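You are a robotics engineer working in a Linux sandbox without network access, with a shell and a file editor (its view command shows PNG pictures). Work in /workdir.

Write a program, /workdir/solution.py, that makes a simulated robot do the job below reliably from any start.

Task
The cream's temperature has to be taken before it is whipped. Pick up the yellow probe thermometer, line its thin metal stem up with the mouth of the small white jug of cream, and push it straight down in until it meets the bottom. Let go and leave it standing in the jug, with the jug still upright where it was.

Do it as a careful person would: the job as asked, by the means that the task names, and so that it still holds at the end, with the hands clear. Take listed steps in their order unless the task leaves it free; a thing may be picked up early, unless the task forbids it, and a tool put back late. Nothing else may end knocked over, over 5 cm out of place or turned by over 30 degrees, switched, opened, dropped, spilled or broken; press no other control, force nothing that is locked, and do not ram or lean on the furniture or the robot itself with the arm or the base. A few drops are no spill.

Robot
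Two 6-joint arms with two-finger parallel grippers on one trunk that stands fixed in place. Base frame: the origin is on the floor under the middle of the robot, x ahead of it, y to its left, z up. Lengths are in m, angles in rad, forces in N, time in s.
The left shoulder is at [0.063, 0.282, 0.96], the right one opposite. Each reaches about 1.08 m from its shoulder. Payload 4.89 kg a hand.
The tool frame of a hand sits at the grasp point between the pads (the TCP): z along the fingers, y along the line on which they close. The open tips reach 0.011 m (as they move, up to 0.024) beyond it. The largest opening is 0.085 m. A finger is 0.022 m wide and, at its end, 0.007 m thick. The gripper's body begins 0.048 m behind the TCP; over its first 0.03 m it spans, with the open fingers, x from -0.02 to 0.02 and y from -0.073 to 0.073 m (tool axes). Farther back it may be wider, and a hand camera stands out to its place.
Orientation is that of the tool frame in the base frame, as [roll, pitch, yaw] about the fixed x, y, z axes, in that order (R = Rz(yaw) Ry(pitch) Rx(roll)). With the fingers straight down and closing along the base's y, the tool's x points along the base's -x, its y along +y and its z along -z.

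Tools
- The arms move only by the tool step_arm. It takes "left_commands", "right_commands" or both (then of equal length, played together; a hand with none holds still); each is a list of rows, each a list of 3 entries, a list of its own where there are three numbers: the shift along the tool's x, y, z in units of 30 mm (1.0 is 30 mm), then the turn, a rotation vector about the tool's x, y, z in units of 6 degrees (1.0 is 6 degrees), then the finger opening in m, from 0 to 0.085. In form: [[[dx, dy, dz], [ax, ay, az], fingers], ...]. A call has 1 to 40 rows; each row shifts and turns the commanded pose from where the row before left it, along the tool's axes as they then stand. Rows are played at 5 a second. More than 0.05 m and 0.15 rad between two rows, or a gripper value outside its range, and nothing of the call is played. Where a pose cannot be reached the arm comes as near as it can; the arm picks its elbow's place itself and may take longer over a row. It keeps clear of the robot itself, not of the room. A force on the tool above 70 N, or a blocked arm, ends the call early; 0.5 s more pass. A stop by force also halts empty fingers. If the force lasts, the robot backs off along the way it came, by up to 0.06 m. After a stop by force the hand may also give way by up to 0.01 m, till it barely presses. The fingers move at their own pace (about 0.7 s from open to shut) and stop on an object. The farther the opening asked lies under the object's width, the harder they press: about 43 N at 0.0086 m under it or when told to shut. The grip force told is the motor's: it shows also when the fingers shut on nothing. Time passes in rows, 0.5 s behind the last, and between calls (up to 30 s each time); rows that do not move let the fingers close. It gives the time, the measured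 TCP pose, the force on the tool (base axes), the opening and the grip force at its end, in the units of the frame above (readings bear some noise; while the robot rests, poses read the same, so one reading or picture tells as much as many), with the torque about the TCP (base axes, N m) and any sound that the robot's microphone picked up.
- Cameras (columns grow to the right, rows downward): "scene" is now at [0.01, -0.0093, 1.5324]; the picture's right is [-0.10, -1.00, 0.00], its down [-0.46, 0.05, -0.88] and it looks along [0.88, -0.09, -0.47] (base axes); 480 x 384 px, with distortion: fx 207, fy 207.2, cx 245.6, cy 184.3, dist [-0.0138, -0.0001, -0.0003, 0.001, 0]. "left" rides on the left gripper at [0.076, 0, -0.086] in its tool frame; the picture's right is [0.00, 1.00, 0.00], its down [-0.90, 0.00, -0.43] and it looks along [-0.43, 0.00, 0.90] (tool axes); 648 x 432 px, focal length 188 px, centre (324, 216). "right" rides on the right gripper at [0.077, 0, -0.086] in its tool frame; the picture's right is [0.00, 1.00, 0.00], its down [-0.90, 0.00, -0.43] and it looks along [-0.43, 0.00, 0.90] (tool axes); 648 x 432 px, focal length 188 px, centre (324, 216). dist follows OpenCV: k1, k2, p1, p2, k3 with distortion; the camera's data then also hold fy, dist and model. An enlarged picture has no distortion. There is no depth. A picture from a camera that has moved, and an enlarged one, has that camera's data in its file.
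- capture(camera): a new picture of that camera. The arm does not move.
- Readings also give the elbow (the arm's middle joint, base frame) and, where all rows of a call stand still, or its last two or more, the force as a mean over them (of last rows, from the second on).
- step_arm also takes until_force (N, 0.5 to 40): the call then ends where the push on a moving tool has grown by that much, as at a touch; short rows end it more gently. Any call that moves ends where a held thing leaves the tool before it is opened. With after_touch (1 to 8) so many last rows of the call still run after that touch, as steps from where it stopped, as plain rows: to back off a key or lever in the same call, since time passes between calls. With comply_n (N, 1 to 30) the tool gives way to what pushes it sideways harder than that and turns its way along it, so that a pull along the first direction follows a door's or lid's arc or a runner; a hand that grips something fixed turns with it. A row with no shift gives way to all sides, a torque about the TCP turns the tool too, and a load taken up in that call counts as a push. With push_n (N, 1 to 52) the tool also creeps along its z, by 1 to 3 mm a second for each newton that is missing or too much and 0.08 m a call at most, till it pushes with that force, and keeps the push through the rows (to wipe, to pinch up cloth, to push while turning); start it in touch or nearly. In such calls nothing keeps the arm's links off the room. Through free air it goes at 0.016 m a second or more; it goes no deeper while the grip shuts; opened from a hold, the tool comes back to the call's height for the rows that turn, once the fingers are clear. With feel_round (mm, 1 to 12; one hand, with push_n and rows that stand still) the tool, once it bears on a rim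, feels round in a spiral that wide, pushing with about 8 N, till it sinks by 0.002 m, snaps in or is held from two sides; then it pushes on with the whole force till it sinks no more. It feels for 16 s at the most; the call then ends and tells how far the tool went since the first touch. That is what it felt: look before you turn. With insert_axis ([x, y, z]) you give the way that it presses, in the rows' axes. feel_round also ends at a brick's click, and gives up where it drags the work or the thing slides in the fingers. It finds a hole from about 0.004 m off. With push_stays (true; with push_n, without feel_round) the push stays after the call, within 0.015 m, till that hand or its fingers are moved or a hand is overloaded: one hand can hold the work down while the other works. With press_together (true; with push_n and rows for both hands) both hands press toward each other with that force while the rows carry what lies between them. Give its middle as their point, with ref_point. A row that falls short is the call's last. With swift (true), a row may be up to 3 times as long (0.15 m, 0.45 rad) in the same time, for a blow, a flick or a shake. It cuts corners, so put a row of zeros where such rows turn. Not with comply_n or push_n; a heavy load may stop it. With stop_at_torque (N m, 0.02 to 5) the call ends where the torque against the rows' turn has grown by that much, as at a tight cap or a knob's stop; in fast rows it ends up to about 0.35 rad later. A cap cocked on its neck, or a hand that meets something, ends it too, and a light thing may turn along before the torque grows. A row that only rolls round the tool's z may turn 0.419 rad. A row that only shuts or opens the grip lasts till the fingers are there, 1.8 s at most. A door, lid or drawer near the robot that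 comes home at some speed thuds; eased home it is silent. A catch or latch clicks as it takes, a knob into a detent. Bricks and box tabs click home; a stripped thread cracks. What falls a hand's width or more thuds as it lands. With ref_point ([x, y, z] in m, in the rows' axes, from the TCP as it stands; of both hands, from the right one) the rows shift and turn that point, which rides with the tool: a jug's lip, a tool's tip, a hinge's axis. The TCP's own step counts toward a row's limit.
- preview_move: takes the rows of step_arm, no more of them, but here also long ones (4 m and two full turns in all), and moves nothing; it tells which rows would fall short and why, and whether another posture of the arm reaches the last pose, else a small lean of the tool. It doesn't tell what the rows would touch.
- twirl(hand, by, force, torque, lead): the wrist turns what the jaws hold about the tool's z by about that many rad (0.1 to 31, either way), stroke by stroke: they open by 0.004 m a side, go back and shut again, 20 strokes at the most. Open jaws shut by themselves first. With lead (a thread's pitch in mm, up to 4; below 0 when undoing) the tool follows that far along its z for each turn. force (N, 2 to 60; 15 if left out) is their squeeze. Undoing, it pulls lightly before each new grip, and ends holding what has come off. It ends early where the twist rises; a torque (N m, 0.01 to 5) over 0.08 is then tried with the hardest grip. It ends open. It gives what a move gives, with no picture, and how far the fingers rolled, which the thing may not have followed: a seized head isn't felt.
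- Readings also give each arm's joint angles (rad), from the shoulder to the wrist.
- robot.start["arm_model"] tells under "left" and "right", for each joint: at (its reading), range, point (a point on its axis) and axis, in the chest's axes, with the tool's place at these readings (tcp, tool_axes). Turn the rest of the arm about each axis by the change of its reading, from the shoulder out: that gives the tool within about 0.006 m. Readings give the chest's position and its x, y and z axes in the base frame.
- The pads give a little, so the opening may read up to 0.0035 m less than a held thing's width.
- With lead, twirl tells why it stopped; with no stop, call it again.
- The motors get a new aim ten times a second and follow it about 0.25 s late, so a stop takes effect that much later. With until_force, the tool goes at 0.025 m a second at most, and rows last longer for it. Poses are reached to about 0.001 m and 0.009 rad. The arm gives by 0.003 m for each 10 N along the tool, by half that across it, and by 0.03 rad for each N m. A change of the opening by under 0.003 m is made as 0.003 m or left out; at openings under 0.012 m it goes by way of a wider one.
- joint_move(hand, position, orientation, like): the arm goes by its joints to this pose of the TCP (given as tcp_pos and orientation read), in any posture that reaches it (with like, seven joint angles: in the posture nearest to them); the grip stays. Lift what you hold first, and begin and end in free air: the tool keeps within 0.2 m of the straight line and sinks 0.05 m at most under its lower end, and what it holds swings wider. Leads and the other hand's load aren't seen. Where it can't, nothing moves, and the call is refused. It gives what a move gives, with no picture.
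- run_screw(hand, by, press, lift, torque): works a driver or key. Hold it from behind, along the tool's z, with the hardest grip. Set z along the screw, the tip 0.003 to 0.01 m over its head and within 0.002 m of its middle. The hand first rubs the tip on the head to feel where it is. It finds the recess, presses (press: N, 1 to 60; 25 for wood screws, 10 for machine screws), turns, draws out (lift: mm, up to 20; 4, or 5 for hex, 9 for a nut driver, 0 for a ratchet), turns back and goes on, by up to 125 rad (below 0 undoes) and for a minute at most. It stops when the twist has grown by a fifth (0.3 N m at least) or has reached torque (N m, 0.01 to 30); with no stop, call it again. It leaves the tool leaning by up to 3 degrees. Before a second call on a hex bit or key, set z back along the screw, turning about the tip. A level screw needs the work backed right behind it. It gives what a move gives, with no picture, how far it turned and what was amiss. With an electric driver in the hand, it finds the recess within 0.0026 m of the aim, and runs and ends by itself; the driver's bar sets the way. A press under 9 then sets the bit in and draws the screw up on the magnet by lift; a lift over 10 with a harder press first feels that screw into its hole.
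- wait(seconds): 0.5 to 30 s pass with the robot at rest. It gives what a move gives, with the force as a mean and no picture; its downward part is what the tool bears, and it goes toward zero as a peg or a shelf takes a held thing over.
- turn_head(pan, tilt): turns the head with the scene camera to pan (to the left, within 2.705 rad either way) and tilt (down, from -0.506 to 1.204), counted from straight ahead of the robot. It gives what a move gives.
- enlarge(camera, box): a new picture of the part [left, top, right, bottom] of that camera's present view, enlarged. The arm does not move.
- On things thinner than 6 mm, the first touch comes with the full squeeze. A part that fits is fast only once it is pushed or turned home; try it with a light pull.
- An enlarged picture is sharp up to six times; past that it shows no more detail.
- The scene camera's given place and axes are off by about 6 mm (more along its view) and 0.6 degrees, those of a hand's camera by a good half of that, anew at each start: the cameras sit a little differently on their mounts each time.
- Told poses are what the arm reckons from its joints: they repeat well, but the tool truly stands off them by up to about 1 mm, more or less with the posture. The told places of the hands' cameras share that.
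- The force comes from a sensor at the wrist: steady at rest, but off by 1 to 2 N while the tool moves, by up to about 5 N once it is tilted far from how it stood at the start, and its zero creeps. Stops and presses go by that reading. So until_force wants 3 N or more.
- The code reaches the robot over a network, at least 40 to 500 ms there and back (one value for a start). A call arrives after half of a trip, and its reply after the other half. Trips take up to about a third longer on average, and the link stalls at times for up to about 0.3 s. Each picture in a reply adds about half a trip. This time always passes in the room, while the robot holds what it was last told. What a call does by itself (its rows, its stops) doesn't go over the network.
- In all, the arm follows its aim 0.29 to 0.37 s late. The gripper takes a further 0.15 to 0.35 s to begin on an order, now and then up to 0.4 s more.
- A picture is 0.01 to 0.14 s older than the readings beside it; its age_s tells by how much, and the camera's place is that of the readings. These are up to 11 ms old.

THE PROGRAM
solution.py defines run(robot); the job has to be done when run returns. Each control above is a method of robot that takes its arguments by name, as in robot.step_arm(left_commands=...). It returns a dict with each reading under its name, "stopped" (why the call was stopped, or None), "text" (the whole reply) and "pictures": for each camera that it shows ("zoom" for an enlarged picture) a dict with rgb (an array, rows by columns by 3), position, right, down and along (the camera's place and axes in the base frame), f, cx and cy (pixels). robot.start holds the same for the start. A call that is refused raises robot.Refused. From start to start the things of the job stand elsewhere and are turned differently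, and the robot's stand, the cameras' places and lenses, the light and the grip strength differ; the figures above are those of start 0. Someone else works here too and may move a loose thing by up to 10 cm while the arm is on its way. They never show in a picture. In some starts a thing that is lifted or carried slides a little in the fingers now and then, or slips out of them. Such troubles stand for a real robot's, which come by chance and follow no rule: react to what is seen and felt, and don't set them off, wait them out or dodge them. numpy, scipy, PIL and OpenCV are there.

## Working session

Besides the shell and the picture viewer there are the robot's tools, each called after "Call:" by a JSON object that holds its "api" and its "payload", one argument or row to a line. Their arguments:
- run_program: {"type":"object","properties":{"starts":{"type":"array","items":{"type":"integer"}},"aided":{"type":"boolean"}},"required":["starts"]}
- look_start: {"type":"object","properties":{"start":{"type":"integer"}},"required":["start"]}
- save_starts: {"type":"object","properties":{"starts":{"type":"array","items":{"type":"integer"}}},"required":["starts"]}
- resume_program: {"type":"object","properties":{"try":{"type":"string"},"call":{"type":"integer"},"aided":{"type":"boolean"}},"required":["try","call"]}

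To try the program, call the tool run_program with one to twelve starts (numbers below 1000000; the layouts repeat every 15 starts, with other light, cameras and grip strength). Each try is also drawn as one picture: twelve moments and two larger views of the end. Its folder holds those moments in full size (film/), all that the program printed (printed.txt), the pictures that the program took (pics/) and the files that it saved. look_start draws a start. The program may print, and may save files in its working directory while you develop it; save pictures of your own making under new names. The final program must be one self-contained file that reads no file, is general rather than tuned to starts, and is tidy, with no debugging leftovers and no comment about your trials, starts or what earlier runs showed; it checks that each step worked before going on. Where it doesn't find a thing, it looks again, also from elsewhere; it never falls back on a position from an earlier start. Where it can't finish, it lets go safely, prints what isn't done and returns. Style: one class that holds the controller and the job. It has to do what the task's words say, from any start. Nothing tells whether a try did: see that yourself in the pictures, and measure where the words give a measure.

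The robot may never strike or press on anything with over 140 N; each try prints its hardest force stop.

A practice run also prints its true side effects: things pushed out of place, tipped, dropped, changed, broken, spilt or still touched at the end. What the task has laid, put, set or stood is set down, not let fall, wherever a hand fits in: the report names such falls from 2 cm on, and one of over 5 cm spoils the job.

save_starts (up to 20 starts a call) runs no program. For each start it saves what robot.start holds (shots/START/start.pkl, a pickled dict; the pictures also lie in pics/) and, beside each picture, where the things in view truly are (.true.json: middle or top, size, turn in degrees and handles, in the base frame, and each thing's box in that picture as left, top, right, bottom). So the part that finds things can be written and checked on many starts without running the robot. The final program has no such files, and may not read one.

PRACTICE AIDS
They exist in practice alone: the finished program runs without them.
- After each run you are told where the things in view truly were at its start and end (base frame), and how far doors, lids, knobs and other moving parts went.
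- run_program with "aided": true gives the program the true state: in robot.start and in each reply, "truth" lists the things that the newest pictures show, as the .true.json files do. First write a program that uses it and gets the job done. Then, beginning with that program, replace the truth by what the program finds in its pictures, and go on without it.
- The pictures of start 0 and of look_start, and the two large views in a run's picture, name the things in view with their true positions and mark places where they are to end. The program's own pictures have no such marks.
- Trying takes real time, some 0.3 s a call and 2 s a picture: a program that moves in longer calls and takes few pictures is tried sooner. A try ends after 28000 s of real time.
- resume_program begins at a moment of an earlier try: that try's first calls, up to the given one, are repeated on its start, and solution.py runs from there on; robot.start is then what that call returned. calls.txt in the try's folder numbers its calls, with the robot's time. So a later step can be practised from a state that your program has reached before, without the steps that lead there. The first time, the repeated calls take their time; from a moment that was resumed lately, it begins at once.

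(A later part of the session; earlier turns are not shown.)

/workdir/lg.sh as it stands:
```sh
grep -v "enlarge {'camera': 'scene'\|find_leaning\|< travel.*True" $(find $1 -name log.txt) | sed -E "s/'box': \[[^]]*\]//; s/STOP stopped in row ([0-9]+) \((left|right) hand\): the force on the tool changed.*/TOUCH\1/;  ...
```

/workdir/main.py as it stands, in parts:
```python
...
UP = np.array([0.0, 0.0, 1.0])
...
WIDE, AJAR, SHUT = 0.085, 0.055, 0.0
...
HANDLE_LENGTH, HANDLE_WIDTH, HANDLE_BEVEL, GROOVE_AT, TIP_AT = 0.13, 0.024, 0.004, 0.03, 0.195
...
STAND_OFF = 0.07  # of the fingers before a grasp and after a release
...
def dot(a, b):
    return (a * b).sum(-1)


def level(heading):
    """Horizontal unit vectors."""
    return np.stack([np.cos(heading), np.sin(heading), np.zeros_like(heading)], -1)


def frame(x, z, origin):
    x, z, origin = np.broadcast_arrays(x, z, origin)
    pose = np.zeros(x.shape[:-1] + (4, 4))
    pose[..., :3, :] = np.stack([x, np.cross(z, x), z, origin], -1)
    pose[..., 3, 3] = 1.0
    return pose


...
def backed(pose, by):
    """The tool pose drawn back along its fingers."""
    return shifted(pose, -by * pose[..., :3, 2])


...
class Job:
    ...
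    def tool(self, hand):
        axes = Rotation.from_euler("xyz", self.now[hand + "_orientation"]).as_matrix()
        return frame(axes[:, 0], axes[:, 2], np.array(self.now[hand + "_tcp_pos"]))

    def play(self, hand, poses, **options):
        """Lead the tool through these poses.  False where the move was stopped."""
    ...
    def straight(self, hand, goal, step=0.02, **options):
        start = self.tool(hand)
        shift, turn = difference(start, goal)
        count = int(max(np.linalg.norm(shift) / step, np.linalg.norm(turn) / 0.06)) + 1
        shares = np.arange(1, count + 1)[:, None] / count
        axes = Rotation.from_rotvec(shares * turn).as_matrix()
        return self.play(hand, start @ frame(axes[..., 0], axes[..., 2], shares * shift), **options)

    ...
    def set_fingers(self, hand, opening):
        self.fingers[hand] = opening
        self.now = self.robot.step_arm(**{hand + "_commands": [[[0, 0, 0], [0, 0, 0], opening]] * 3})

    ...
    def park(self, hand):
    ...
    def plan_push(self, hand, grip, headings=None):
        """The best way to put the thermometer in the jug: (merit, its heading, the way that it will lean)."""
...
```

```bash
cd /workdir && sh lg.sh runs/022_start4 170 | grep -v "find_lying\|stem_sign" | head -190
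```

```text
#1 turn_head {'pan': 0.0, 'tilt': 0.58} TH [0.857, 0.043, 0.882] yaw 108.0 tilt 0 ft [0.87, 0.894] ; JUG [0.799, 0.291, 0.874]
#2 t=4.1 left 11 rows -> [0.3796 0.4303 1.1998] F[ 0.6 -0.1  0.2] op 0.0852 
#3 t=7.0 right 11 rows -> [ 0.3802 -0.4295  1.2003] F[-0.6  0.6 -0.2] op 0.0852 
> take_stock ()
  #4 capture {'camera': 'scene'} TH [0.857, 0.043, 0.882] yaw 108.0 tilt 0 ft [0.87, 0.894] ; JUG [0.799, 0.291, 0.874]
  < find_rim ((0.0430, 0.1100), [0.93 0.1  0.98]) = ([0.7864 0.298  0.98  ], 0.9033)  
  < find_rim ((0.0340, 0.0950), [0.95  0.05  0.965]) = ([0.9793 0.078  0.965 ], 0.9142) (0.8s) 
  < find_rim ((0.1150, 0.1670), [ 0.9   -0.45   1.037]) = ([ 0.7775 -0.4796  1.037 ], 0.4370)  
  > measure_jug (pic)
    #9 t=14.4 left 20 rows -> [0.8257 0.2905 1.1199] F[-0.2 -0.1 -0.5] op 0.0852 
    #10 enlarge left TH [0.857, 0.043, 0.882] yaw 108.0 tilt 0 ft [0.87, 0.894] ; JUG [0.799, 0.291, 0.874]
    < find_rim ((0.0430, 0.1100), [0.7864 0.298  0.98  ]) = ([0.8005 0.2923 0.98  ], 0.7365)  
    < find_rim ((0.0340, 0.0950), [0.95  0.05  0.965]) = ([0.9964 0.0684 0.965 ], 0.9375)  
    < find_rim ((0.1150, 0.1670), [ 0.9   -0.45   1.037]) = ([ 0.7842 -0.4922  1.037 ], 0.6466)  
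  < measure_jug  = None (1.3s) 
  > measure_probe ()
    #11 t=19.0 left 13 rows -> [ 0.8633 -0.0092  1.027 ] F[-0.4 -0.2  0.6] op 0.0852 
    #12 enlarge left TH [0.857, 0.043, 0.882] yaw 108.0 tilt 0 ft [0.87, 0.894] ; JUG [0.799, 0.291, 0.874]
    < find_rim ((0.0340, 0.0950), [0.9964 0.0684 0.965 ]) = ([1.0031 0.0714 0.965 ], 0.5546)  
  < measure_probe  = None  
< take_stock  = False (3.6s) 
< plan_grasp  = (left, P[-0.0113 -0.0000 0.0210|x 0.940 0.000 -0.342|z -0.34 0.00 -0.94], False)  
> pick_up (left, P[-0.0113 -0.0000 0.0210|x 0.940 0.000 -0.342|z -0.34 0.00 -0.94])
  #13 t=22.6 left 10 rows -> [0.8661 0.0204 0.9635] F[-0.5 -0.4  0.1] op 0.0553 
  #14 enlarge left TH [0.857, 0.043, 0.882] yaw 108.0 tilt 0 ft [0.87, 0.894] ; JUG [0.799, 0.291, 0.874]
  #15 t=23.7 left 1 rows -> [0.8679 0.0144 0.9549] F[-0.6 -0.1  0.4] op 0.0553 
  #16 t=26.6 left 10 rows -> [ 0.873  -0.0048  0.902 ] F[-0.2 -0.4  0.3] op 0.0553 
  #17 t=28.7 left 11 rows -> [ 0.8726 -0.0057  0.8926] F[-0.1 -0.3  1. ] op 0.0553 TOUCH7
  #18 t=29.8 left 2 rows -> [ 0.874  -0.006   0.8977] F[ 0.  -0.7 -0.2] op 0.0553 
  < feel_counter  = True  
  #19 enlarge left TH [0.857, 0.043, 0.882] yaw 108.0 tilt 0 ft [0.87, 0.894] ; JUG [0.799, 0.291, 0.874]
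  #20 t=31.8 left 3 rows -> [ 0.8739 -0.0058  0.8987] F[-0.1 -1.7  2.5] op 0.0240 
  #21 enlarge left TH [0.858, 0.043, 0.882] yaw 108.0 tilt 0 ft [0.87, 0.894] ; JUG [0.799, 0.291, 0.874]
  #22 enlarge left TH [0.858, 0.043, 0.882] yaw 108.0 tilt 0 ft [0.87, 0.894] ; JUG [0.799, 0.291, 0.874]
  < seen_grip  = P[-0.0102 0.0010 0.0182|x 0.938 0.000 -0.347|z -0.35 0.00 -0.94]  
  < learn_grip  = True  grip P[-0.0109 -0.0000 0.0216|x 0.941 0.000 -0.337|z -0.34 0.00 -0.94]
  #23 t=34.1 left 6 rows -> [ 0.8736 -0.0049  0.9683] F[-0.3 -0.6 -0.4] op 0.0240 
  #24 enlarge left TH [0.857, 0.044, 0.95] yaw 108.0 tilt 1 ft [0.936, 0.964] ; JUG [0.799, 0.291, 0.874]
  #25 enlarge left TH [0.857, 0.044, 0.95] yaw 108.0 tilt 1 ft [0.936, 0.964] ; JUG [0.799, 0.291, 0.874]
  < seen_grip  = P[-0.0098 -0.0000 0.0240|x 0.936 0.000 -0.351|z -0.35 0.00 -0.94]  
  < check_grip  = True  grip P[-0.0098 -0.0000 0.0240|x 0.936 0.000 -0.351|z -0.35 0.00 -0.94]
< pick_up  = True (1.0s) 
> lay_down (((0.4776, left, P[0.0120 -0.0000 0.0155|x 0.996 -0.000 0.087|z 0.09 0.00 -1.00]), (0.8338, left, P[0.0117 -0.0000 0.0181|x 0.978 -0.000 0.208|z 0.21 0.00 -0.9
  #26 t=38.3 left 12 rows -> [0.7978 0.0157 0.9708] F[ 0.  -0.7 -1.4] op 0.0240 
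  #27 enlarge left TH [0.823, 0.06, 0.952] yaw 60.0 tilt 0 ft [0.939, 0.964] ; JUG [0.799, 0.291, 0.874]
  #28 enlarge left TH [0.823, 0.06, 0.952] yaw 60.0 tilt 0 ft [0.939, 0.964] ; JUG [0.799, 0.291, 0.874]
  < seen_grip  = P[-0.0096 -0.0000 0.0238|x 0.937 0.000 -0.351|z -0.35 0.00 -0.94]  
  < check_grip  = True  grip P[-0.0098 -0.0000 0.0240|x 0.936 0.000 -0.351|z -0.35 0.00 -0.94]
  #29 t=40.4 left 5 rows -> [0.7978 0.0151 0.9216] F[ 0.4 -0.9 -0.8] op 0.0240 
  #30 enlarge left TH [0.824, 0.059, 0.902] yaw 60.0 tilt 0 ft [0.89, 0.915] ; JUG [0.799, 0.291, 0.874]
  #31 enlarge left TH [0.824, 0.059, 0.902] yaw 60.0 tilt 0 ft [0.89, 0.915] ; JUG [0.799, 0.291, 0.874]
  < seen_grip  = P[0.0079 -0.0005 0.0169|x 0.967 -0.000 -0.253|z -0.25 0.00 -0.97]  
  < check_grip  = True  grip P[0.0079 -0.0005 0.0169|x 0.967 -0.000 -0.253|z -0.25 0.00 -0.97]
  #32 t=42.5 left 5 rows -> [ 0.7877 -0.0033  0.9118] F[ 0.2 -0.1 -1.2] op 0.0240 
  #33 t=43.9 left 12 rows -> [ 0.7878 -0.0034  0.9084] F[ 0.3 -0.8 -1.1] op 0.0240 TOUCH5
  #34 t=45.6 left 3 rows -> [ 0.7878 -0.0034  0.9084] F[ 0.5 -0.5 -0.1] op 0.0281 
  #35 t=47.1 left 3 rows -> [ 0.7878 -0.0035  0.9084] F[ 0.  -0.4 -0.3] op 0.0340 
  #36 t=49.0 left 3 rows -> [ 0.7878 -0.0035  0.9084] F[ 0.  -0.7 -0.1] op 0.0553 
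  #37 t=51.3 left 8 rows -> [0.7963 0.0119 0.9764] F[ 0.3 -0.8 -0.3] op 0.0553 
< lay_down  = None (0.8s) 
> take_stock ()
  #38 t=58.1 left 29 rows -> [0.3783 0.4279 1.1999] F[-0.3 -0.3  0.1] op 0.0852 
  #39 capture {'camera': 'scene'} TH [0.814, 0.043, 0.882] yaw 60.0 tilt 0 ft [0.87, 0.894] ; JUG [0.799, 0.291, 0.874]
  < find_rim ((0.0430, 0.1100), [0.93 0.1  0.98]) = ([0.8009 0.2931 0.98  ], 0.8824)  
  < find_rim ((0.0340, 0.0950), [0.95  0.05  0.965]) = ([0.9964 0.0684 0.965 ], 0.9364)  
  < find_rim ((0.1150, 0.1670), [ 0.9   -0.45   1.037]) = ([ 0.784 -0.493  1.037], 0.6379)  
  > measure_probe ()
    #44 t=66.0 right 25 rows -> [ 0.7792 -0.013   1.0281] F[-0.2 -0.4 -0.3] op 0.0852 
    #45 enlarge right TH [0.814, 0.043, 0.882] yaw 60.0 tilt 0 ft [0.87, 0.894] ; JUG [0.799, 0.291, 0.874]
    < find_rim ((0.0340, 0.0950), [0.9964 0.0684 0.965 ]) = ([0.9907 0.0651 0.965 ], 0.8239)  
  < measure_probe  = None  
< take_stock  = False (2.2s) 
< plan_grasp  = (left, P[0.0113 -0.0000 0.0210|x 0.940 -0.000 0.342|z 0.34 0.00 -0.94], True)  
> pick_up (left, P[0.0113 -0.0000 0.0210|x 0.940 -0.000 0.342|z 0.34 0.00 -0.94])
  #46 t=72.4 right 25 rows -> [ 0.3799 -0.4301  1.1986] F[-0.1  0.  -0.1] op 0.0852 
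  #47 t=79.6 left 31 rows -> [ 0.7596 -0.0498  0.963 ] F[-1.   0.4  0. ] op 0.0553 
  #48 enlarge left TH [0.814, 0.043, 0.882] yaw 60.0 tilt 0 ft [0.87, 0.894] ; JUG [0.799, 0.291, 0.874]
  #49 t=80.7 left 1 rows -> [ 0.7617 -0.0497  0.9548] F[-0.3  0.4  0.6] op 0.0553 
  #50 t=83.6 left 10 rows -> [ 0.7712 -0.0335  0.9029] F[-0.5  0.5  0.4] op 0.0553 
  #51 t=85.9 left 11 rows -> [ 0.7722 -0.0328  0.8928] F[-0.6  0.1  1.4] op 0.0553 TOUCH9
  #52 t=87.0 left 2 rows -> [ 0.7719 -0.0313  0.8983] F[-0.3  0.6 -0.1] op 0.0553 
  < feel_counter  = True  
  #53 enlarge left TH [0.814, 0.043, 0.882] yaw 60.0 tilt 0 ft [0.87, 0.894] ; JUG [0.799, 0.291, 0.874]
  #54 t=89.0 left 3 rows -> [ 0.7719 -0.0315  0.8982] F[-0.4  0.1  0.2] op 0.0240 
  #55 enlarge left TH [0.815, 0.042, 0.882] yaw 60.0 tilt 0 ft [0.87, 0.894] ; JUG [0.799, 0.291, 0.874]
  #56 enlarge left TH [0.815, 0.042, 0.882] yaw 60.0 tilt 0 ft [0.87, 0.894] ; JUG [0.799, 0.291, 0.874]
  < seen_grip  = P[0.0102 0.0010 0.0192|x 0.953 0.000 0.303|z 0.30 0.00 -0.95]  
  < learn_grip  = True  grip P[0.0108 0.0000 0.0211|x 0.941 -0.000 0.339|z 0.34 0.00 -0.94]
  #57 t=91.3 left 6 rows -> [ 0.7716 -0.0313  0.968 ] F[-1.1  0.1 -1.1] op 0.0240 
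  #58 enlarge left TH [0.815, 0.042, 0.947] yaw 60.0 tilt 2 ft [0.93, 0.964] ; JUG [0.799, 0.291, 0.874]
  #59 enlarge left TH [0.815, 0.042, 0.947] yaw 60.0 tilt 2 ft [0.93, 0.964] ; JUG [0.799, 0.291, 0.874]
  < seen_grip  = P[0.0099 0.0001 0.0234|x 0.928 -0.000 0.372|z 0.37 0.00 -0.93]  
  < check_grip  = True  grip P[0.0099 0.0001 0.0234|x 0.928 -0.000 0.372|z 0.37 0.00 -0.93]
< pick_up  = True (1.3s) 
> line_up ()
  < find_rim ((0.0430, 0.1100), [0.8005 0.2923 0.98  ]) = ([0.68   0.3843 0.98  ], 0.2760)  
  #61 t=94.5 left 29 rows -> [ 0.7401 -0.0508  1.0684] F[-1.6 -0.6  0.8] op 0.0000 STOP stopped in row 10 (left hand): the held thing left the tool; the commanded pose is
  < travel (left, P[0.7826 0.2944 1.2229|x -0.369 0.047 -0.928|z 0.92 -0.12 -0.37]) = False  
  #62 t=96.6 left 3 rows -> [ 0.7403 -0.0507  1.0686] F[-1.4  0.   0.2] op 0.0556 
  < check_grip  = False  grip None
< line_up  = None  
> take_stock ()
  #63 t=102.7 left 26 rows -> [0.3808 0.4298 1.2003] F[ 0.1 -0.4 -0.3] op 0.0852 
  #64 capture {'camera': 'scene'} TH [0.738, 0.023, 0.882] yaw 70.0 tilt 90 ft [0.87, 0.894] ; JUG [0.799, 0.291, 0.874]
  < find_rim ((0.0430, 0.1100), [0.93 0.1  0.98]) = ([0.8009 0.2931 0.98  ], 0.8834)  
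  < find_rim ((0.0340, 0.0950), [0.95  0.05  0.965]) = ([0.9962 0.0685 0.965 ], 0.9304)  
  < find_rim ((0.1150, 0.1670), [ 0.9   -0.45   1.037]) = ([ 0.7837 -0.4927  1.037 ], 0.6388)  
  > measure_probe ()
    #69 t=110.3 right 24 rows -> [ 0.7459 -0.0188  1.0221] F[-0.7  0.   0.2] op 0.0852 
    #70 enlarge right TH [0.738, 0.023, 0.882] yaw 70.0 tilt 90 ft [0.87, 0.894] ; JUG [0.799, 0.291, 0.874]
    < find_rim ((0.0340, 0.0950), [0.9962 0.0685 0.965 ]) = ([0.9689 0.0593 0.965 ], 0.0246)  
  < measure_probe  = None  
< take_stock  = False (2.1s) 
< plan_grasp  = (left, P[0.0113 -0.0000 0.0210|x 0.940 -0.000 0.342|z 0.34 0.00 -0.94], True)  
> pick_up (left, P[0.0113 -0.0000 0.0210|x 0.940 -0.000 0.342|z 0.34 0.00 -0.94])
  #71 t=116.9 right 25 rows -> [ 0.382  -0.4324  1.1976] F[0.  0.1 0. ] op 0.0852 
  #72 t=123.7 left 29 rows -> [ 0.698  -0.0781  0.9633] F[-0.2  0.3  0.2] op 0.0553 
  #73 enlarge left TH [0.738, 0.023, 0.882] yaw 70.0 tilt 90 ft [0.87, 0.894] ; JUG [0.799, 0.291, 0.874]
  #74 t=124.8 left 1 rows -> [ 0.7021 -0.0781  0.9544] F[-0.9  0.4 -0.1] op 0.0553 
  #75 t=127.7 left 10 rows -> [ 0.7074 -0.0599  0.9027] F[-0.5  0.2  0.2] op 0.0553 
  #76 t=129.9 left 11 rows -> [ 0.7082 -0.0594  0.8925] F[-0.7  0.2  0.8] op 0.0553 TOUCH9
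  #77 t=131.0 left 2 rows -> [ 0.7082 -0.0586  0.8979] F[-0.2  0.4  0.1] op 0.0553 
  < feel_counter  = True  
  #78 enlarge left TH [0.738, 0.023, 0.882] yaw 70.0 tilt 90 ft [0.87, 0.894] ; JUG [0.799, 0.291, 0.874]
  #79 t=133.1 left 3 rows -> [ 0.7081 -0.0587  0.8979] F[-0.8  1.2  0.3] op 0.0240 
  #80 enlarge left TH [0.738, 0.023, 0.882] yaw 70.0 tilt 90 ft [0.87, 0.894] ; JUG [0.799, 0.291, 0.874]
  #81 enlarge left TH [0.738, 0.023, 0.882] yaw 70.0 tilt 90 ft [0.87, 0.894] ; JUG [0.799, 0.291, 0.874]
  < seen_grip  = P[0.0114 0.0010 0.0194|x 0.952 -0.000 0.305|z 0.30 -0.00 -0.95]  
  < learn_grip  = True  grip P[0.0116 0.0000 0.0211|x 0.940 -0.000 0.342|z 0.34 -0.00 -0.94]
  #82 t=135.3 left 6 rows -> [ 0.7088 -0.0584  0.9685] F[-0.5  0.4 -0.8] op 0.0240 
  #83 enlarge left TH [0.739, 0.023, 0.952] yaw 70.0 tilt 90 ft [0.94, 0.965] ; JUG [0.799, 0.291, 0.874]
  #84 enlarge left TH [0.739, 0.023, 0.952] yaw 70.0 tilt 90 ft [0.94, 0.964] ; JUG [0.799, 0.291, 0.874]
  < seen_grip  = P[0.0116 0.0000 0.0211|x 0.939 0.000 0.343|z 0.34 -0.00 -0.94]  
  < check_grip  = True  grip P[0.0116 0.0000 0.0211|x 0.940 -0.000 0.342|z 0.34 -0.00 -0.94]
< pick_up  = True (1.2s) 
> line_up ()
  < find_rim ((0.0430, 0.1100), [0.8005 0.2923 0.98  ]) = ([0.9238 0.4038 0.98  ], 0.2579)  
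  #86 t=142.6 left 29 rows -> [0.7849 0.2954 1.222 ] F[-3.5 -1.2  0.9] op 0.0240 
  #87 enlarge left TH [0.801, 0.293, 1.132] yaw -38.0 tilt 90 ft [1.002, 1.262] ; JUG [0.799, 0.291, 0.874]
  #88 enlarge left TH [0.801, 0.293, 1.132] yaw -37.0 tilt 90 ft [1.002, 1.262] ; JUG [0.799, 0.291, 0.874]
  < seen_grip  = P[0.0126 0.0002 0.0202|x 0.924 0.000 0.382|z 0.38 -0.00 -0.92]  
  < check_grip  = True  grip P[0.0126 0.0002 0.0202|x 0.924 0.000 0.382|z 0.38 -0.00 -0.92]
  < find_rim ((0.0430, 0.1100), [0.8005 0.2923 0.98  ]) = ([0.7991 0.2923 0.98  ], 0.8224)  
  #90 t=144.9 left 4 rows -> [0.7871 0.2938 1.224 ] F[-3.7 -1.2  1.1] op 0.0240 
  #91 enlarge left TH [0.799, 0.292, 1.13] yaw 175.0 tilt 90 ft [0.999, 1.26] ; JUG [0.799, 0.291, 0.874]
  #92 enlarge left TH [0.799, 0.292, 1.13] yaw 175.0 tilt 90 ft [1.0, 1.26] ; JUG [0.799, 0.291, 0.874]
  < seen_grip  = P[0.0181 0.0002 0.0230|x 0.927 0.000 0.376|z 0.38 -0.00 -0.93]  
  < check_grip  = True  grip P[0.0181 0.0002 0.0230|x 0.927 0.000 0.376|z 0.38 -0.00 -0.93]
  < find_rim ((0.0430, 0.1100), [0.8005 0.2923 0.98  ]) = ([0.7998 0.293  0.98  ], 0.8115)  
  #94 t=147.5 left 5 rows -> [0.7857 0.2941 1.2304] F[-3.6 -1.3  1.1] op 0.0240 
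  #95 enlarge left TH [0.799, 0.293, 1.136] yaw 165.0 tilt 90 ft [1.006, 1.267] ; JUG [0.799, 0.291, 0.874]
  #96 enlarge left TH [0.799, 0.293, 1.136] yaw 165.0 tilt 90 ft [1.006, 1.267] ; JUG [0.799, 0.291, 0.874]
  < seen_grip  = P[0.0177 0.0002 0.0240|x 0.934 0.000 0.357|z 0.36 -0.00 -0.93]  
  < check_grip  = True  grip P[0.0177 0.0002 0.0240|x 0.934 0.000 0.357|z 0.36 -0.00 -0.93]
  < find_rim ((0.0430, 0.1100), [0.8005 0.2923 0.98  ]) = ([0.7975 0.2919 0.98  ], 0.8059)  
< line_up  = 3.0107 (1.9s) 
> push_in ()
  #98 t=153.5 left 16 rows -> [0.7854 0.2945 1.1101] F[-3.6 -1.1  0.9] op 0.0240 
  #99 t=155.9 left 14 rows -> [0.7862 0.2944 1.0981] F[-3.5 -1.3  1.9] op 0.0240 TOUCH9
  #100 enlarge left TH [0.799, 0.293, 1.004] yaw 164.0 tilt 90 ft [0.874, 1.134] ; JUG [0.799, 0.291, 0.874]
  #101 enlarge left TH [0.799, 0.293, 1.004] yaw 164.0 tilt 90 ft [0.874, 1.134] ; JUG [0.799, 0.291, 0.874]
  < seen_grip  = P[0.0151 0.0002 0.0243|x 0.945 -0.000 0.328|z 0.33 -0.00 -0.94]  
  < check_grip  = True  grip P[0.0151 0.0002 0.0243|x 0.945 -0.000 0.328|z 0.33 -0.00 -0.94]
  #102 enlarge left TH [0.799, 0.293, 1.004] yaw 164.0 tilt 90 ft [0.874, 1.134] ; JUG [0.799, 0.291, 0.874]
  < find_rim ((0.0430, 0.1100), [0.7934 0.2945 0.98  ]) = ([0.7932 0.2924 0.98  ], 0.5584)  
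  #103 t=158.3 left 6 rows -> [0.7864 0.2944 1.0981] F[-3.8 -1.3  1.8] op 0.0240 
< push_in  = True  
> rest_on_rim (3.0107)
  #104 t=159.6 left 3 rows -> [0.7754 0.2921 1.0973] F[-3.5 -1.1  1.5] op 0.0240 
  #105 t=165.0 left 23 rows -> [0.7704 0.2071 1.0621] F[-4.  -1.1  1.9] op 0.0240 
  #106 t=166.5 left 3 rows -> [0.7704 0.207  1.0619] F[-4.2 -1.6  1.7] op 0.0281 
  #107 t=168.0 left 3 rows -> [0.7704 0.207  1.062 ] F[-4.2 -1.3  1.7] op 0.0340 
  #108 t=169.7 left 3 rows -> [0.7704 0.207  1.062 ] F[-4.1 -1.2  1.9] op 0.0553 
  #109 t=171.8 left 7 rows -> [0.7028 0.2041 1.0804] F[-4.  -1.4  1.8] op 0.0553 
< rest_on_rim  = True  
> take_stock ()
  #110 t=177.1 left 21 rows -> [0.3804 0.4301 1.1996] F[0.2 0.1 0.1] op 0.0852 
  #111 capture {'camera': 'scene'} TH [0.795, 0.253, 0.982] yaw 79.0 tilt 56 ft [0.868, 1.097] ; JUG [0.8, 0.293, 0.874]
  < find_rim ((0.0430, 0.1100), [0.93 0.1  0.98]) = ([0.8015 0.2959 0.98  ], 0.6974)  
  < find_rim ((0.0340, 0.0950), [0.95  0.05  0.965]) = ([0.9962 0.0685 0.965 ], 0.9299) (0.8s) 
  < find_rim ((0.1150, 0.1670), [ 0.9   -0.45   1.037]) = ([ 0.7823 -0.492   1.037 ], 0.6517)  
< take_stock  = True (2.6s) 
```

```bash
cd /workdir && cat mkexp3.py | head -80; for r in 013 014 015; do echo == $r; cut -c1-130 runs/${r}_start0/printed.txt | head -50; done
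```

```text
import sys
az,lean,foot,side=map(float,sys.argv[1:5])
s=open('exp1.py').read()
i=s.index("    T={t['name']:t for t in robot.start['truth']}")
s=s[:i]+f'''
    h='right';p,R=pose(st['r'],h);z=R[:,2]
    def brief(tag):
        r=st['r'];T={{t['name']:t for t in r['truth']}};t=T['probe thermometer'];j=T['jug of cream']
        print(tag,r['right_contact_force'],t['centre'],t['yaw'],t['tilt'],t['foot_top_z'],j['centre'],j['tilt'],j['foot_top_z'])
    show=lambda a,b:brief(a)
    tip=np.array([.2,0,.014])
    lin(h,p-UP*.125,R,0.,step=.01,until_force=4)
    lin(h,p-UP*.15,R,0.,step=.002,until_force=4)
    p,R=pose(st['r'],h);tp=p+R@tip
    w=Rot.from_rotvec(UP*np.radians({az})).as_matrix()@z;w[2]=0;w=unit(w);ax=np.cross(UP,w)
    ps=[]
    for t in np.linspace(0,1,21):
        a=np.radians({lean})*t;R1=Rot.from_rotvec(ax*a).as_matrix()@R
        ps.append((tp-w*{foot}*min(1,t*1.3)+ax*{side}*t+UP*(.002*np.sin(a)-.0007)-R1@tip,R1))
    ps[0]=(p,R)
    play(h,ps[:17],0.);brief('lean');play(h,ps[16:],0.);brief('lean')
    p,R=pose(st['r'],h)
    play(h,[(p,R)]*2,.028);brief('open')
    play(h,[(p,R)]*2,.034);brief('open')
    lin(h,p,R,.06)
    lin(h,p-R[:,2]*.06,R,.06,step=.008)
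    st['r']=robot.wait(seconds=10);brief('end')
'''
open('solution.py','w').write(s)
== 013
lin [2.4, -0.4, -0.6] [0.7, 0.273, 1.018] 4.0 90 [0.888, 1.148] [0.712, 0.292, 0.925] 0 [0.87, 0.98]
lin [2.7, -0.1, 0.1] [0.7, 0.273, 1.004] 11.0 90 [0.874, 1.134] [0.712, 0.292, 0.925] 0 [0.87, 0.98]
lean [2.7, 1.4, 2.2] [0.684, 0.291, 0.991] -48.0 90 [0.869, 1.113] [0.713, 0.292, 0.925] 0 [0.87, 0.98]
lean [2.3, -0.1, 0.7] [0.675, 0.3, 0.984] -48.0 90 [0.868, 1.099] [0.713, 0.292, 0.925] 0 [0.87, 0.98]
open [2.0, 0.0, -1.0] [0.674, 0.301, 0.983] -48.0 90 [0.868, 1.098] [0.713, 0.292, 0.925] 0 [0.87, 0.98]
open [2.5, -0.2, -0.2] [0.674, 0.301, 0.983] -48.0 90 [0.868, 1.097] [0.713, 0.292, 0.925] 0 [0.87, 0.98]
lin [2.5, 0.0, -0.7] [0.674, 0.301, 0.983] -48.0 90 [0.868, 1.097] [0.713, 0.292, 0.925] 0 [0.87, 0.98]
lin [2.9, 0.6, -0.5] [0.674, 0.301, 0.983] -48.0 90 [0.868, 1.097] [0.713, 0.292, 0.925] 0 [0.87, 0.98]
end [3.0, 0.7, -0.6] [0.674, 0.301, 0.983] -48.0 90 [0.868, 1.097] [0.713, 0.292, 0.925] 0 [0.87, 0.98]
== 014
lin [2.2, -0.1, -0.9] [0.7, 0.273, 1.018] 4.0 90 [0.888, 1.148] [0.712, 0.292, 0.925] 0 [0.87, 0.98]
lin [2.9, 0.2, -0.2] [0.7, 0.273, 1.004] 14.0 90 [0.874, 1.134] [0.712, 0.292, 0.925] 0 [0.87, 0.98]
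lean [2.1, -1.1, 0.8] [0.715, 0.293, 0.993] -139.0 65 [0.87, 1.116] [0.712, 0.292, 0.925] 0 [0.87, 0.98]
lean [1.5, -0.6, -0.4] [0.724, 0.301, 0.986] -138.0 59 [0.869, 1.104] [0.712, 0.292, 0.925] 0 [0.87, 0.98]
open [2.1, -0.6, -0.5] [0.727, 0.303, 0.983] -139.0 56 [0.868, 1.097] [0.712, 0.292, 0.925] 0 [0.87, 0.98]
open [1.7, -0.7, -0.6] [0.727, 0.302, 0.983] -140.0 56 [0.868, 1.097] [0.712, 0.292, 0.925] 0 [0.87, 0.98]
lin [1.9, -1.0, -0.9] [0.728, 0.301, 0.982] -142.0 56 [0.868, 1.097] [0.712, 0.292, 0.925] 0 [0.87, 0.98]
lin [1.6, -0.4, -0.4] [0.728, 0.301, 0.982] -142.0 56 [0.868, 1.097] [0.712, 0.292, 0.925] 0 [0.87, 0.98]
end [2.1, -0.3, -0.8] [0.728, 0.301, 0.982] -142.0 56 [0.868, 1.097] [0.712, 0.292, 0.925] 0 [0.87, 0.98]
== 015
lin [2.2, -0.1, -0.9] [0.7, 0.273, 1.018] 4.0 90 [0.888, 1.148] [0.712, 0.292, 0.925] 0 [0.87, 0.98]
lin [2.9, 0.2, -0.2] [0.7, 0.273, 1.004] 14.0 90 [0.874, 1.134] [0.712, 0.292, 0.925] 0 [0.87, 0.98]
lean [3.9, -0.2, 2.1] [0.718, 0.268, 0.991] 151.0 81 [0.868, 1.115] [0.708, 0.296, 0.925] 0 [0.87, 0.98]
lean [1.3, 0.1, -0.1] [0.729, 0.263, 0.984] 152.0 79 [0.867, 1.101] [0.707, 0.297, 0.925] 0 [0.87, 0.98]
open [2.4, -0.3, -0.6] [0.73, 0.262, 0.983] 152.0 79 [0.867, 1.099] [0.707, 0.297, 0.925] 0 [0.87, 0.98]
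open [2.0, 0.1, -0.8] [0.73, 0.261, 0.982] 151.0 79 [0.866, 1.098] [0.707, 0.297, 0.925] 0 [0.87, 0.98]
lin [2.1, 0.0, -1.0] [0.73, 0.261, 0.982] 151.0 79 [0.866, 1.098] [0.707, 0.297, 0.925] 0 [0.87, 0.98]
lin [2.5, 0.0, -0.4] [0.73, 0.261, 0.982] 151.0 79 [0.866, 1.098] [0.707, 0.297, 0.925] 0 [0.87, 0.98]
end [2.3, -0.1, -0.3] [0.73, 0.261, 0.982] 151.0 79 [0.866, 1.098] [0.707, 0.297, 0.925] 0 [0.87, 0.98]
```

```bash
cd /workdir && for d in runs/021* runs/022*; do echo "== $d"; sh lg.sh $d 150 | grep "STOP\|< pick_up\|< push_in\|< line_up\|< rest_on\|< take_stock\|seen_grip  = None\|travel.*False\|feel_counter  = False\|learn_grip  = False\|sound" | sed 's/^ *//' | cut -c1-60 | tr '\n' '|' ; echo; done
```

```text
== runs/021_start1
< take_stock  = False (3.6s) |< pick_up  = True (1.4s) |< take_stock  = False (2.5s) |< pick_up  = True (0.9s) |< line_up  = 4.0579  |< push_in  = True  |< rest_on_rim  = True  |< take_stock  = True (2.3s) |
== runs/021_start12
< take_stock  = False (3.8s) |< pick_up  = True (1.0s) |< take_stock  = False (2.4s) |< pick_up  = True (0.9s) |< line_up  = 4.0579 (1.3s) |< push_in  = True  |< rest_on_rim  = True  |< take_stock  = True (2.4s) |
== runs/021_start2
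< take_stock  = False (3.7s) |< pick_up  = True (1.2s) |< line_up  = 4.3197 (1.1s) |< push_in  = True  |< rest_on_rim  = True  |< take_stock  = True (2.1s) |
== runs/021_start3
< take_stock  = False (4.0s) |< pick_up  = True (1.0s) |< line_up  = 3.9270  |< push_in  = True  |< rest_on_rim  = True  |< take_stock  = True (2.0s) |
== runs/021_start6
< take_stock  = False (3.9s) |< pick_up  = True (1.0s) |< line_up  = 4.1888 (0.7s) |< push_in  = True  |< rest_on_rim  = True  |< take_stock  = True (2.4s) |
== runs/021_start7
< take_stock  = False (3.5s) |< pick_up  = True (1.0s) |< take_stock  = False (2.3s) |< pick_up  = True (0.9s) |< line_up  = 3.0107  |< push_in  = True  |< rest_on_rim  = True  |< take_stock  = True (2.2s) |
== runs/022_start0
< take_stock  = False (4.1s) |< pick_up  = True (0.9s) |< line_up  = 4.0579 (0.7s) |< push_in  = True  |< rest_on_rim  = True  |< take_stock  = True (2.5s) |
== runs/022_start10
< take_stock  = False (3.7s) |#26 t=56.5 left 6 rows -> [ 0.6863 -0.1916  0.9665] F[ 1.1  |< pick_up  = False (1.1s) |< take_stock  = False (2.1s) |< pick_up  = True (1.1s) |< line_up  = 3.2725 (1.9s) |< push_in  = True  |< rest_on_rim  = True  |< take_stock  = True (2.2s) |
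== runs/022_start11
< take_stock  = False (3.6s) |< pick_up  = True (1.4s) |#27 t=51.1 right 9 rows -> [ 0.7939 -0.0733  0.9685] F[-0.8 |< travel (right, P[0.7937 -0.0738 0.9690|x -0.253 -0.944 -0.|< take_stock  = False (2.1s) |#48 t=93.0 left 6 rows -> [ 0.7651 -0.0166  0.9471] F[-1.2 -|< pick_up  = False (1.0s) |< take_stock  = False (2.0s) |< pick_up  = True (1.3s) |< line_up  = 3.0107 (1.4s) |< push_in  = True  |< rest_on_rim  = True  |< take_stock  = True (2.4s) |
== runs/022_start13
< take_stock  = False (3.4s) |< pick_up  = False  |< take_stock  = False (2.5s) |< pick_up  = True (1.2s) |< line_up  = 2.7489  |< push_in  = True  |< rest_on_rim  = True  |< take_stock  = True (2.3s) |
== runs/022_start14
< take_stock  = False (3.7s) |< pick_up  = True (1.0s) |< take_stock  = False (2.3s) |< pick_up  = True (1.3s) |< line_up  = 3.0107 (2.5s) |< push_in  = True  |< rest_on_rim  = True  |< take_stock  = True (2.3s) |
== runs/022_start4
< take_stock  = False (3.6s) |< pick_up  = True (1.0s) |< take_stock  = False (2.2s) |< pick_up  = True (1.3s) |#61 t=94.5 left 29 rows -> [ 0.7401 -0.0508  1.0684] F[-1.6 |< travel (left, P[0.7826 0.2944 1.2229|x -0.369 0.047 -0.928|< line_up  = None  |< take_stock  = False (2.1s) |< pick_up  = True (1.2s) |< line_up  = 3.0107 (1.9s) |< push_in  = True  |< rest_on_rim  = True  |< take_stock  = True (2.6s) |
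== runs/022_start5
< take_stock  = False (3.4s) |< pick_up  = True (1.0s) |< take_stock  = False (2.3s) |< pick_up  = True (0.9s) |< line_up  = 2.0944  |< push_in  = True  |< rest_on_rim  = True  |< take_stock  = True (2.2s) |
== runs/022_start8
< take_stock  = False (3.4s) |< pick_up  = True (1.0s) |< line_up  = 3.2725  |< push_in  = True  |< rest_on_rim  = True  |< take_stock  = True (2.2s) |
== runs/022_start9
< take_stock  = False (3.7s) |< pick_up  = False  |< take_stock  = False (2.5s) |< pick_up  = True (1.4s) |< take_stock  = False (2.2s) |< pick_up  = True (0.9s) |< line_up  = 3.5343  |< push_in  = True  |< rest_on_rim  = True  |< take_stock  = True (2.2s) |
```

```bash
cd /workdir && ls runs/022_start0/pics | tail -30 | tr '\n' ' '; cat runs/022_start0/calls.txt | tail -22 | cut -c1-140; sh lg.sh runs/022_start0 170 | tail -28; cat mont.py
```

```text
029_zoom.json 029_zoom.png 032_zoom.json 032_zoom.png 033_zoom.json 033_zoom.png 034_zoom.json 034_zoom.png 037_zoom.json 037_zoom.png 038_zoom.json 038_zoom.png 039_zoom.json 039_zoom.png 043_zoom.json 043_zoom.png 044_zoom.json 044_zoom.png 045_zoom.json 045_zoom.png 058_scene.json 058_scene.png 059_zoom.json 059_zoom.png 060_zoom.json 060_zoom.png 061_zoom.json 061_zoom.png 062_zoom.json 062_zoom.png 28 47.6 s step_arm
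29 47.7 s enlarge
30 47.9 s enlarge
31 48.2 s enlarge
32 53.9 s step_arm
33 56.4 s step_arm
34 56.5 s enlarge
35 56.7 s enlarge
36 57.0 s enlarge
37 59.0 s step_arm
38 59.9 s step_arm
39 65.3 s step_arm
40 67.0 s step_arm
41 68.6 s step_arm
42 70.5 s step_arm
43 72.8 s step_arm
44 81.1 s step_arm
45 81.2 s capture
46 81.3 s enlarge
47 81.5 s enlarge
48 81.6 s enlarge
49 81.8 s enlarge
> push_in ()
  #32 t=53.9 right 16 rows -> [0.6923 0.2627 1.0966] F[ 1.9 -0.1 -1.2] op 0.0241 
  #33 t=56.4 right 15 rows -> [0.6929 0.2625 1.0847] F[ 1.5  0.3 -0.5] op 0.0241 TOUCH9
  #34 enlarge right TH [0.702, 0.274, 1.004] yaw 34.0 tilt 90 ft [0.874, 1.134] ; JUG [0.7, 0.273, 0.874]
  #35 enlarge right TH [0.702, 0.274, 1.004] yaw 32.0 tilt 90 ft [0.874, 1.134] ; JUG [0.7, 0.273, 0.874]
  < seen_grip  = P[0.0122 -0.0001 0.0158|x 0.996 -0.000 0.093|z 0.09 0.00 -1.00]  
  < check_grip  = True  grip P[0.0122 0.0000 0.0157|x 0.996 -0.000 0.093|z 0.09 0.00 -1.00]
  #36 enlarge right TH [0.702, 0.274, 1.004] yaw 33.0 tilt 90 ft [0.874, 1.134] ; JUG [0.7, 0.273, 0.874]
  < find_rim ((0.0430, 0.1100), [0.7027 0.2741 0.98  ]) = ([0.6988 0.269  0.98  ], 0.4204)  
  #37 t=59.0 right 6 rows -> [0.6931 0.2628 1.0847] F[ 1.4 -0.2 -0.6] op 0.0241 
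< push_in  = True  
> rest_on_rim (4.0579)
  #38 t=59.9 right 1 rows -> [0.6962 0.2658 1.0852] F[1.8 0.2 1.8] op 0.0241 
  #39 t=65.3 right 23 rows -> [0.7455 0.3298 1.0589] F[ 0.2 -1.7  1. ] op 0.0241 
  #40 t=67.0 right 3 rows -> [0.7453 0.3299 1.0584] F[ 1.7 -0.8 -0.9] op 0.0281 
  #41 t=68.6 right 3 rows -> [0.7454 0.3307 1.0586] F[ 1.1 -1.4 -0.4] op 0.0340 
  #42 t=70.5 right 3 rows -> [0.7454 0.3306 1.0586] F[ 1.2 -1.6 -0.5] op 0.0548 
  #43 t=72.8 right 8 rows -> [0.7124 0.2868 1.102 ] F[ 1.3 -1.1 -1.3] op 0.0548 
< rest_on_rim  = True  
> take_stock ()
  #44 t=81.1 right 35 rows -> [ 0.3806 -0.4306  1.2009] F[ 0.9 -0.2  0.2] op 0.0847 
  #45 capture {'camera': 'scene'} TH [0.724, 0.305, 0.982] yaw -126.0 tilt 55 ft [0.868, 1.096] ; JUG [0.7, 0.273, 0.874]
  < find_rim ((0.0430, 0.1100), [0.93 0.1  0.98]) = ([0.7025 0.2735 0.98  ], 0.7129)  
  < find_rim ((0.0340, 0.0950), [0.95  0.05  0.965]) = ([1.0661 0.0294 0.965 ], 0.9396) (0.8s) 
  < find_rim ((0.1150, 0.1670), [ 0.9   -0.45   1.037]) = ([ 0.859  -0.4977  1.037 ], 0.5874)  
  < find_lying  = (P[0.9628 0.4289 0.8820|x 0.773 0.634 0.000|z 0.00 0.00 1.00], 0.5567)  
  < find_lying  = (P[0.9660 0.4294 0.8820|x 0.800 0.600 0.000|z 0.00 0.00 1.00], 0.5864)  
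< take_stock  = True (2.5s) 
import sys,cv2,numpy as np
def mont(files,out,cols=2,W=648,H=432):
    ims=[]
    for f in files:
        im=cv2.imread(f) if isinstance(f,str) else f
        s=min(W/im.shape[1],H/im.shape[0]);im=cv2.resize(im,None,fx=s,fy=s,interpolation=cv2.INTER_AREA if s<1 else cv2.INTER_CUBIC)
        c=np.zeros((H,W,3),np.uint8);c[:im.shape[0],:im.shape[1]]=im[:H,:W]
        if isinstance(f,str): cv2.putText(c,'/'.join(f.split('/')[-3:]).replace('/pics',''),(4,14),0,0.45,(0,255,0),1)
        ims.append(c)
    while len(ims)%cols: ims.append(np.zeros_like(ims[0]))
    cv2.imwrite(out,np.vstack([np.hstack(ims[i:i+cols]) for i in range(0,len(ims),cols)]))
if __name__=='__main__':
    cols=int(sys.argv[2]);W=min(648,1600//cols)
    mont(sys.argv[3:],sys.argv[1],cols,W,W*2//3)
```

```bash
cd /workdir && P=runs/022_start0/pics; python3 mont.py m.png 2 $P/034_zoom.png $P/045_zoom.png $P/059_zoom.png $P/060_zoom.png; cat > exp_lean.py <<'EOF'

# ---- experiment: nearly upright rest
_CASES={0.70:(0.028,6.0),0.858:(0.031,4.3),0.786:(0.024,8.1),0.958:(0.018,11.2)}
class Exp(Job):
    def brief(self,tag):
        T={t['name']:t for t in self.robot.enlarge(camera='scene',box=[100,90,300,250])['truth']}
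        t=T.get('probe thermometer');j=T.get('cream jug')
        print(tag,'t=%.0f'%self.now['time'],t and (t['centre'],t['yaw'],t['tilt'],t['foot_top_z']),j and j['top'])
    def rest_on_rim(self,heading):
        hand=self.holder
        T={t['name']:t for t in self.robot.enlarge(camera=hand,box=[100,20,548,320])['truth']}
        true_tip=np.array(T['probe thermometer']['centre']); 
        jug=np.array(T['cream jug']['top']) if 'cream jug' in T else self.jug
        foot,lean=_CASES[min(_CASES,key=lambda k:abs(k-jug[0]))]
        print('case',foot,lean,'true',true_tip,jug,'thought',self.tip(),self.jug)
        merit,_,toward=self.plan_push(hand,self.grip,np.array([heading]))
        print('heading',np.degrees(heading),'toward',np.degrees(toward))
        tip=self.tip(); way=level(toward); goal=tip+(jug-true_tip)*[1,1,0]+foot*way
        def pose(tp,a):
            axis=np.cos(a)*UP+np.sin(a)*way; face=level(heading)
            face=face+dot(face,way)*((np.cos(a)-1)*way-np.sin(a)*UP)
            return frame(-axis,face,tp+0.002*np.sin(a)*UP+TIP_AT*axis)
        ps=[pose(tip+(goal-tip)*s+0.0005*UP,0.) for s in np.linspace(0,1,9)[1:]]+[pose(goal,np.radians(lean)*s) for s in np.linspace(0,1,7)[1:]]
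        self.play(hand,np.array(ps)@np.linalg.inv(self.grip)); self.brief('leaned')
        self.holder=self.grip=None
        for opening in (HANDLE_WIDTH + 0.004, HANDLE_WIDTH + 0.01, AJAR):
            self.set_fingers(hand, opening); self.brief('open')
        self.straight(hand, backed(self.tool(hand), STAND_OFF), 0.01); self.brief('back')
        self.left_standing=ps[-1]; self.probe=ps[-1]
        self.park(hand); self.brief('parked')
        for _ in range(5):
            self.now=self.robot.wait(seconds=20); self.brief('wait')
        raise RuntimeError('experiment over')
def run(robot):
    Exp(robot).run()
EOF
cat main.py exp_lean.py > solution.py
```

```text
(no output)
```

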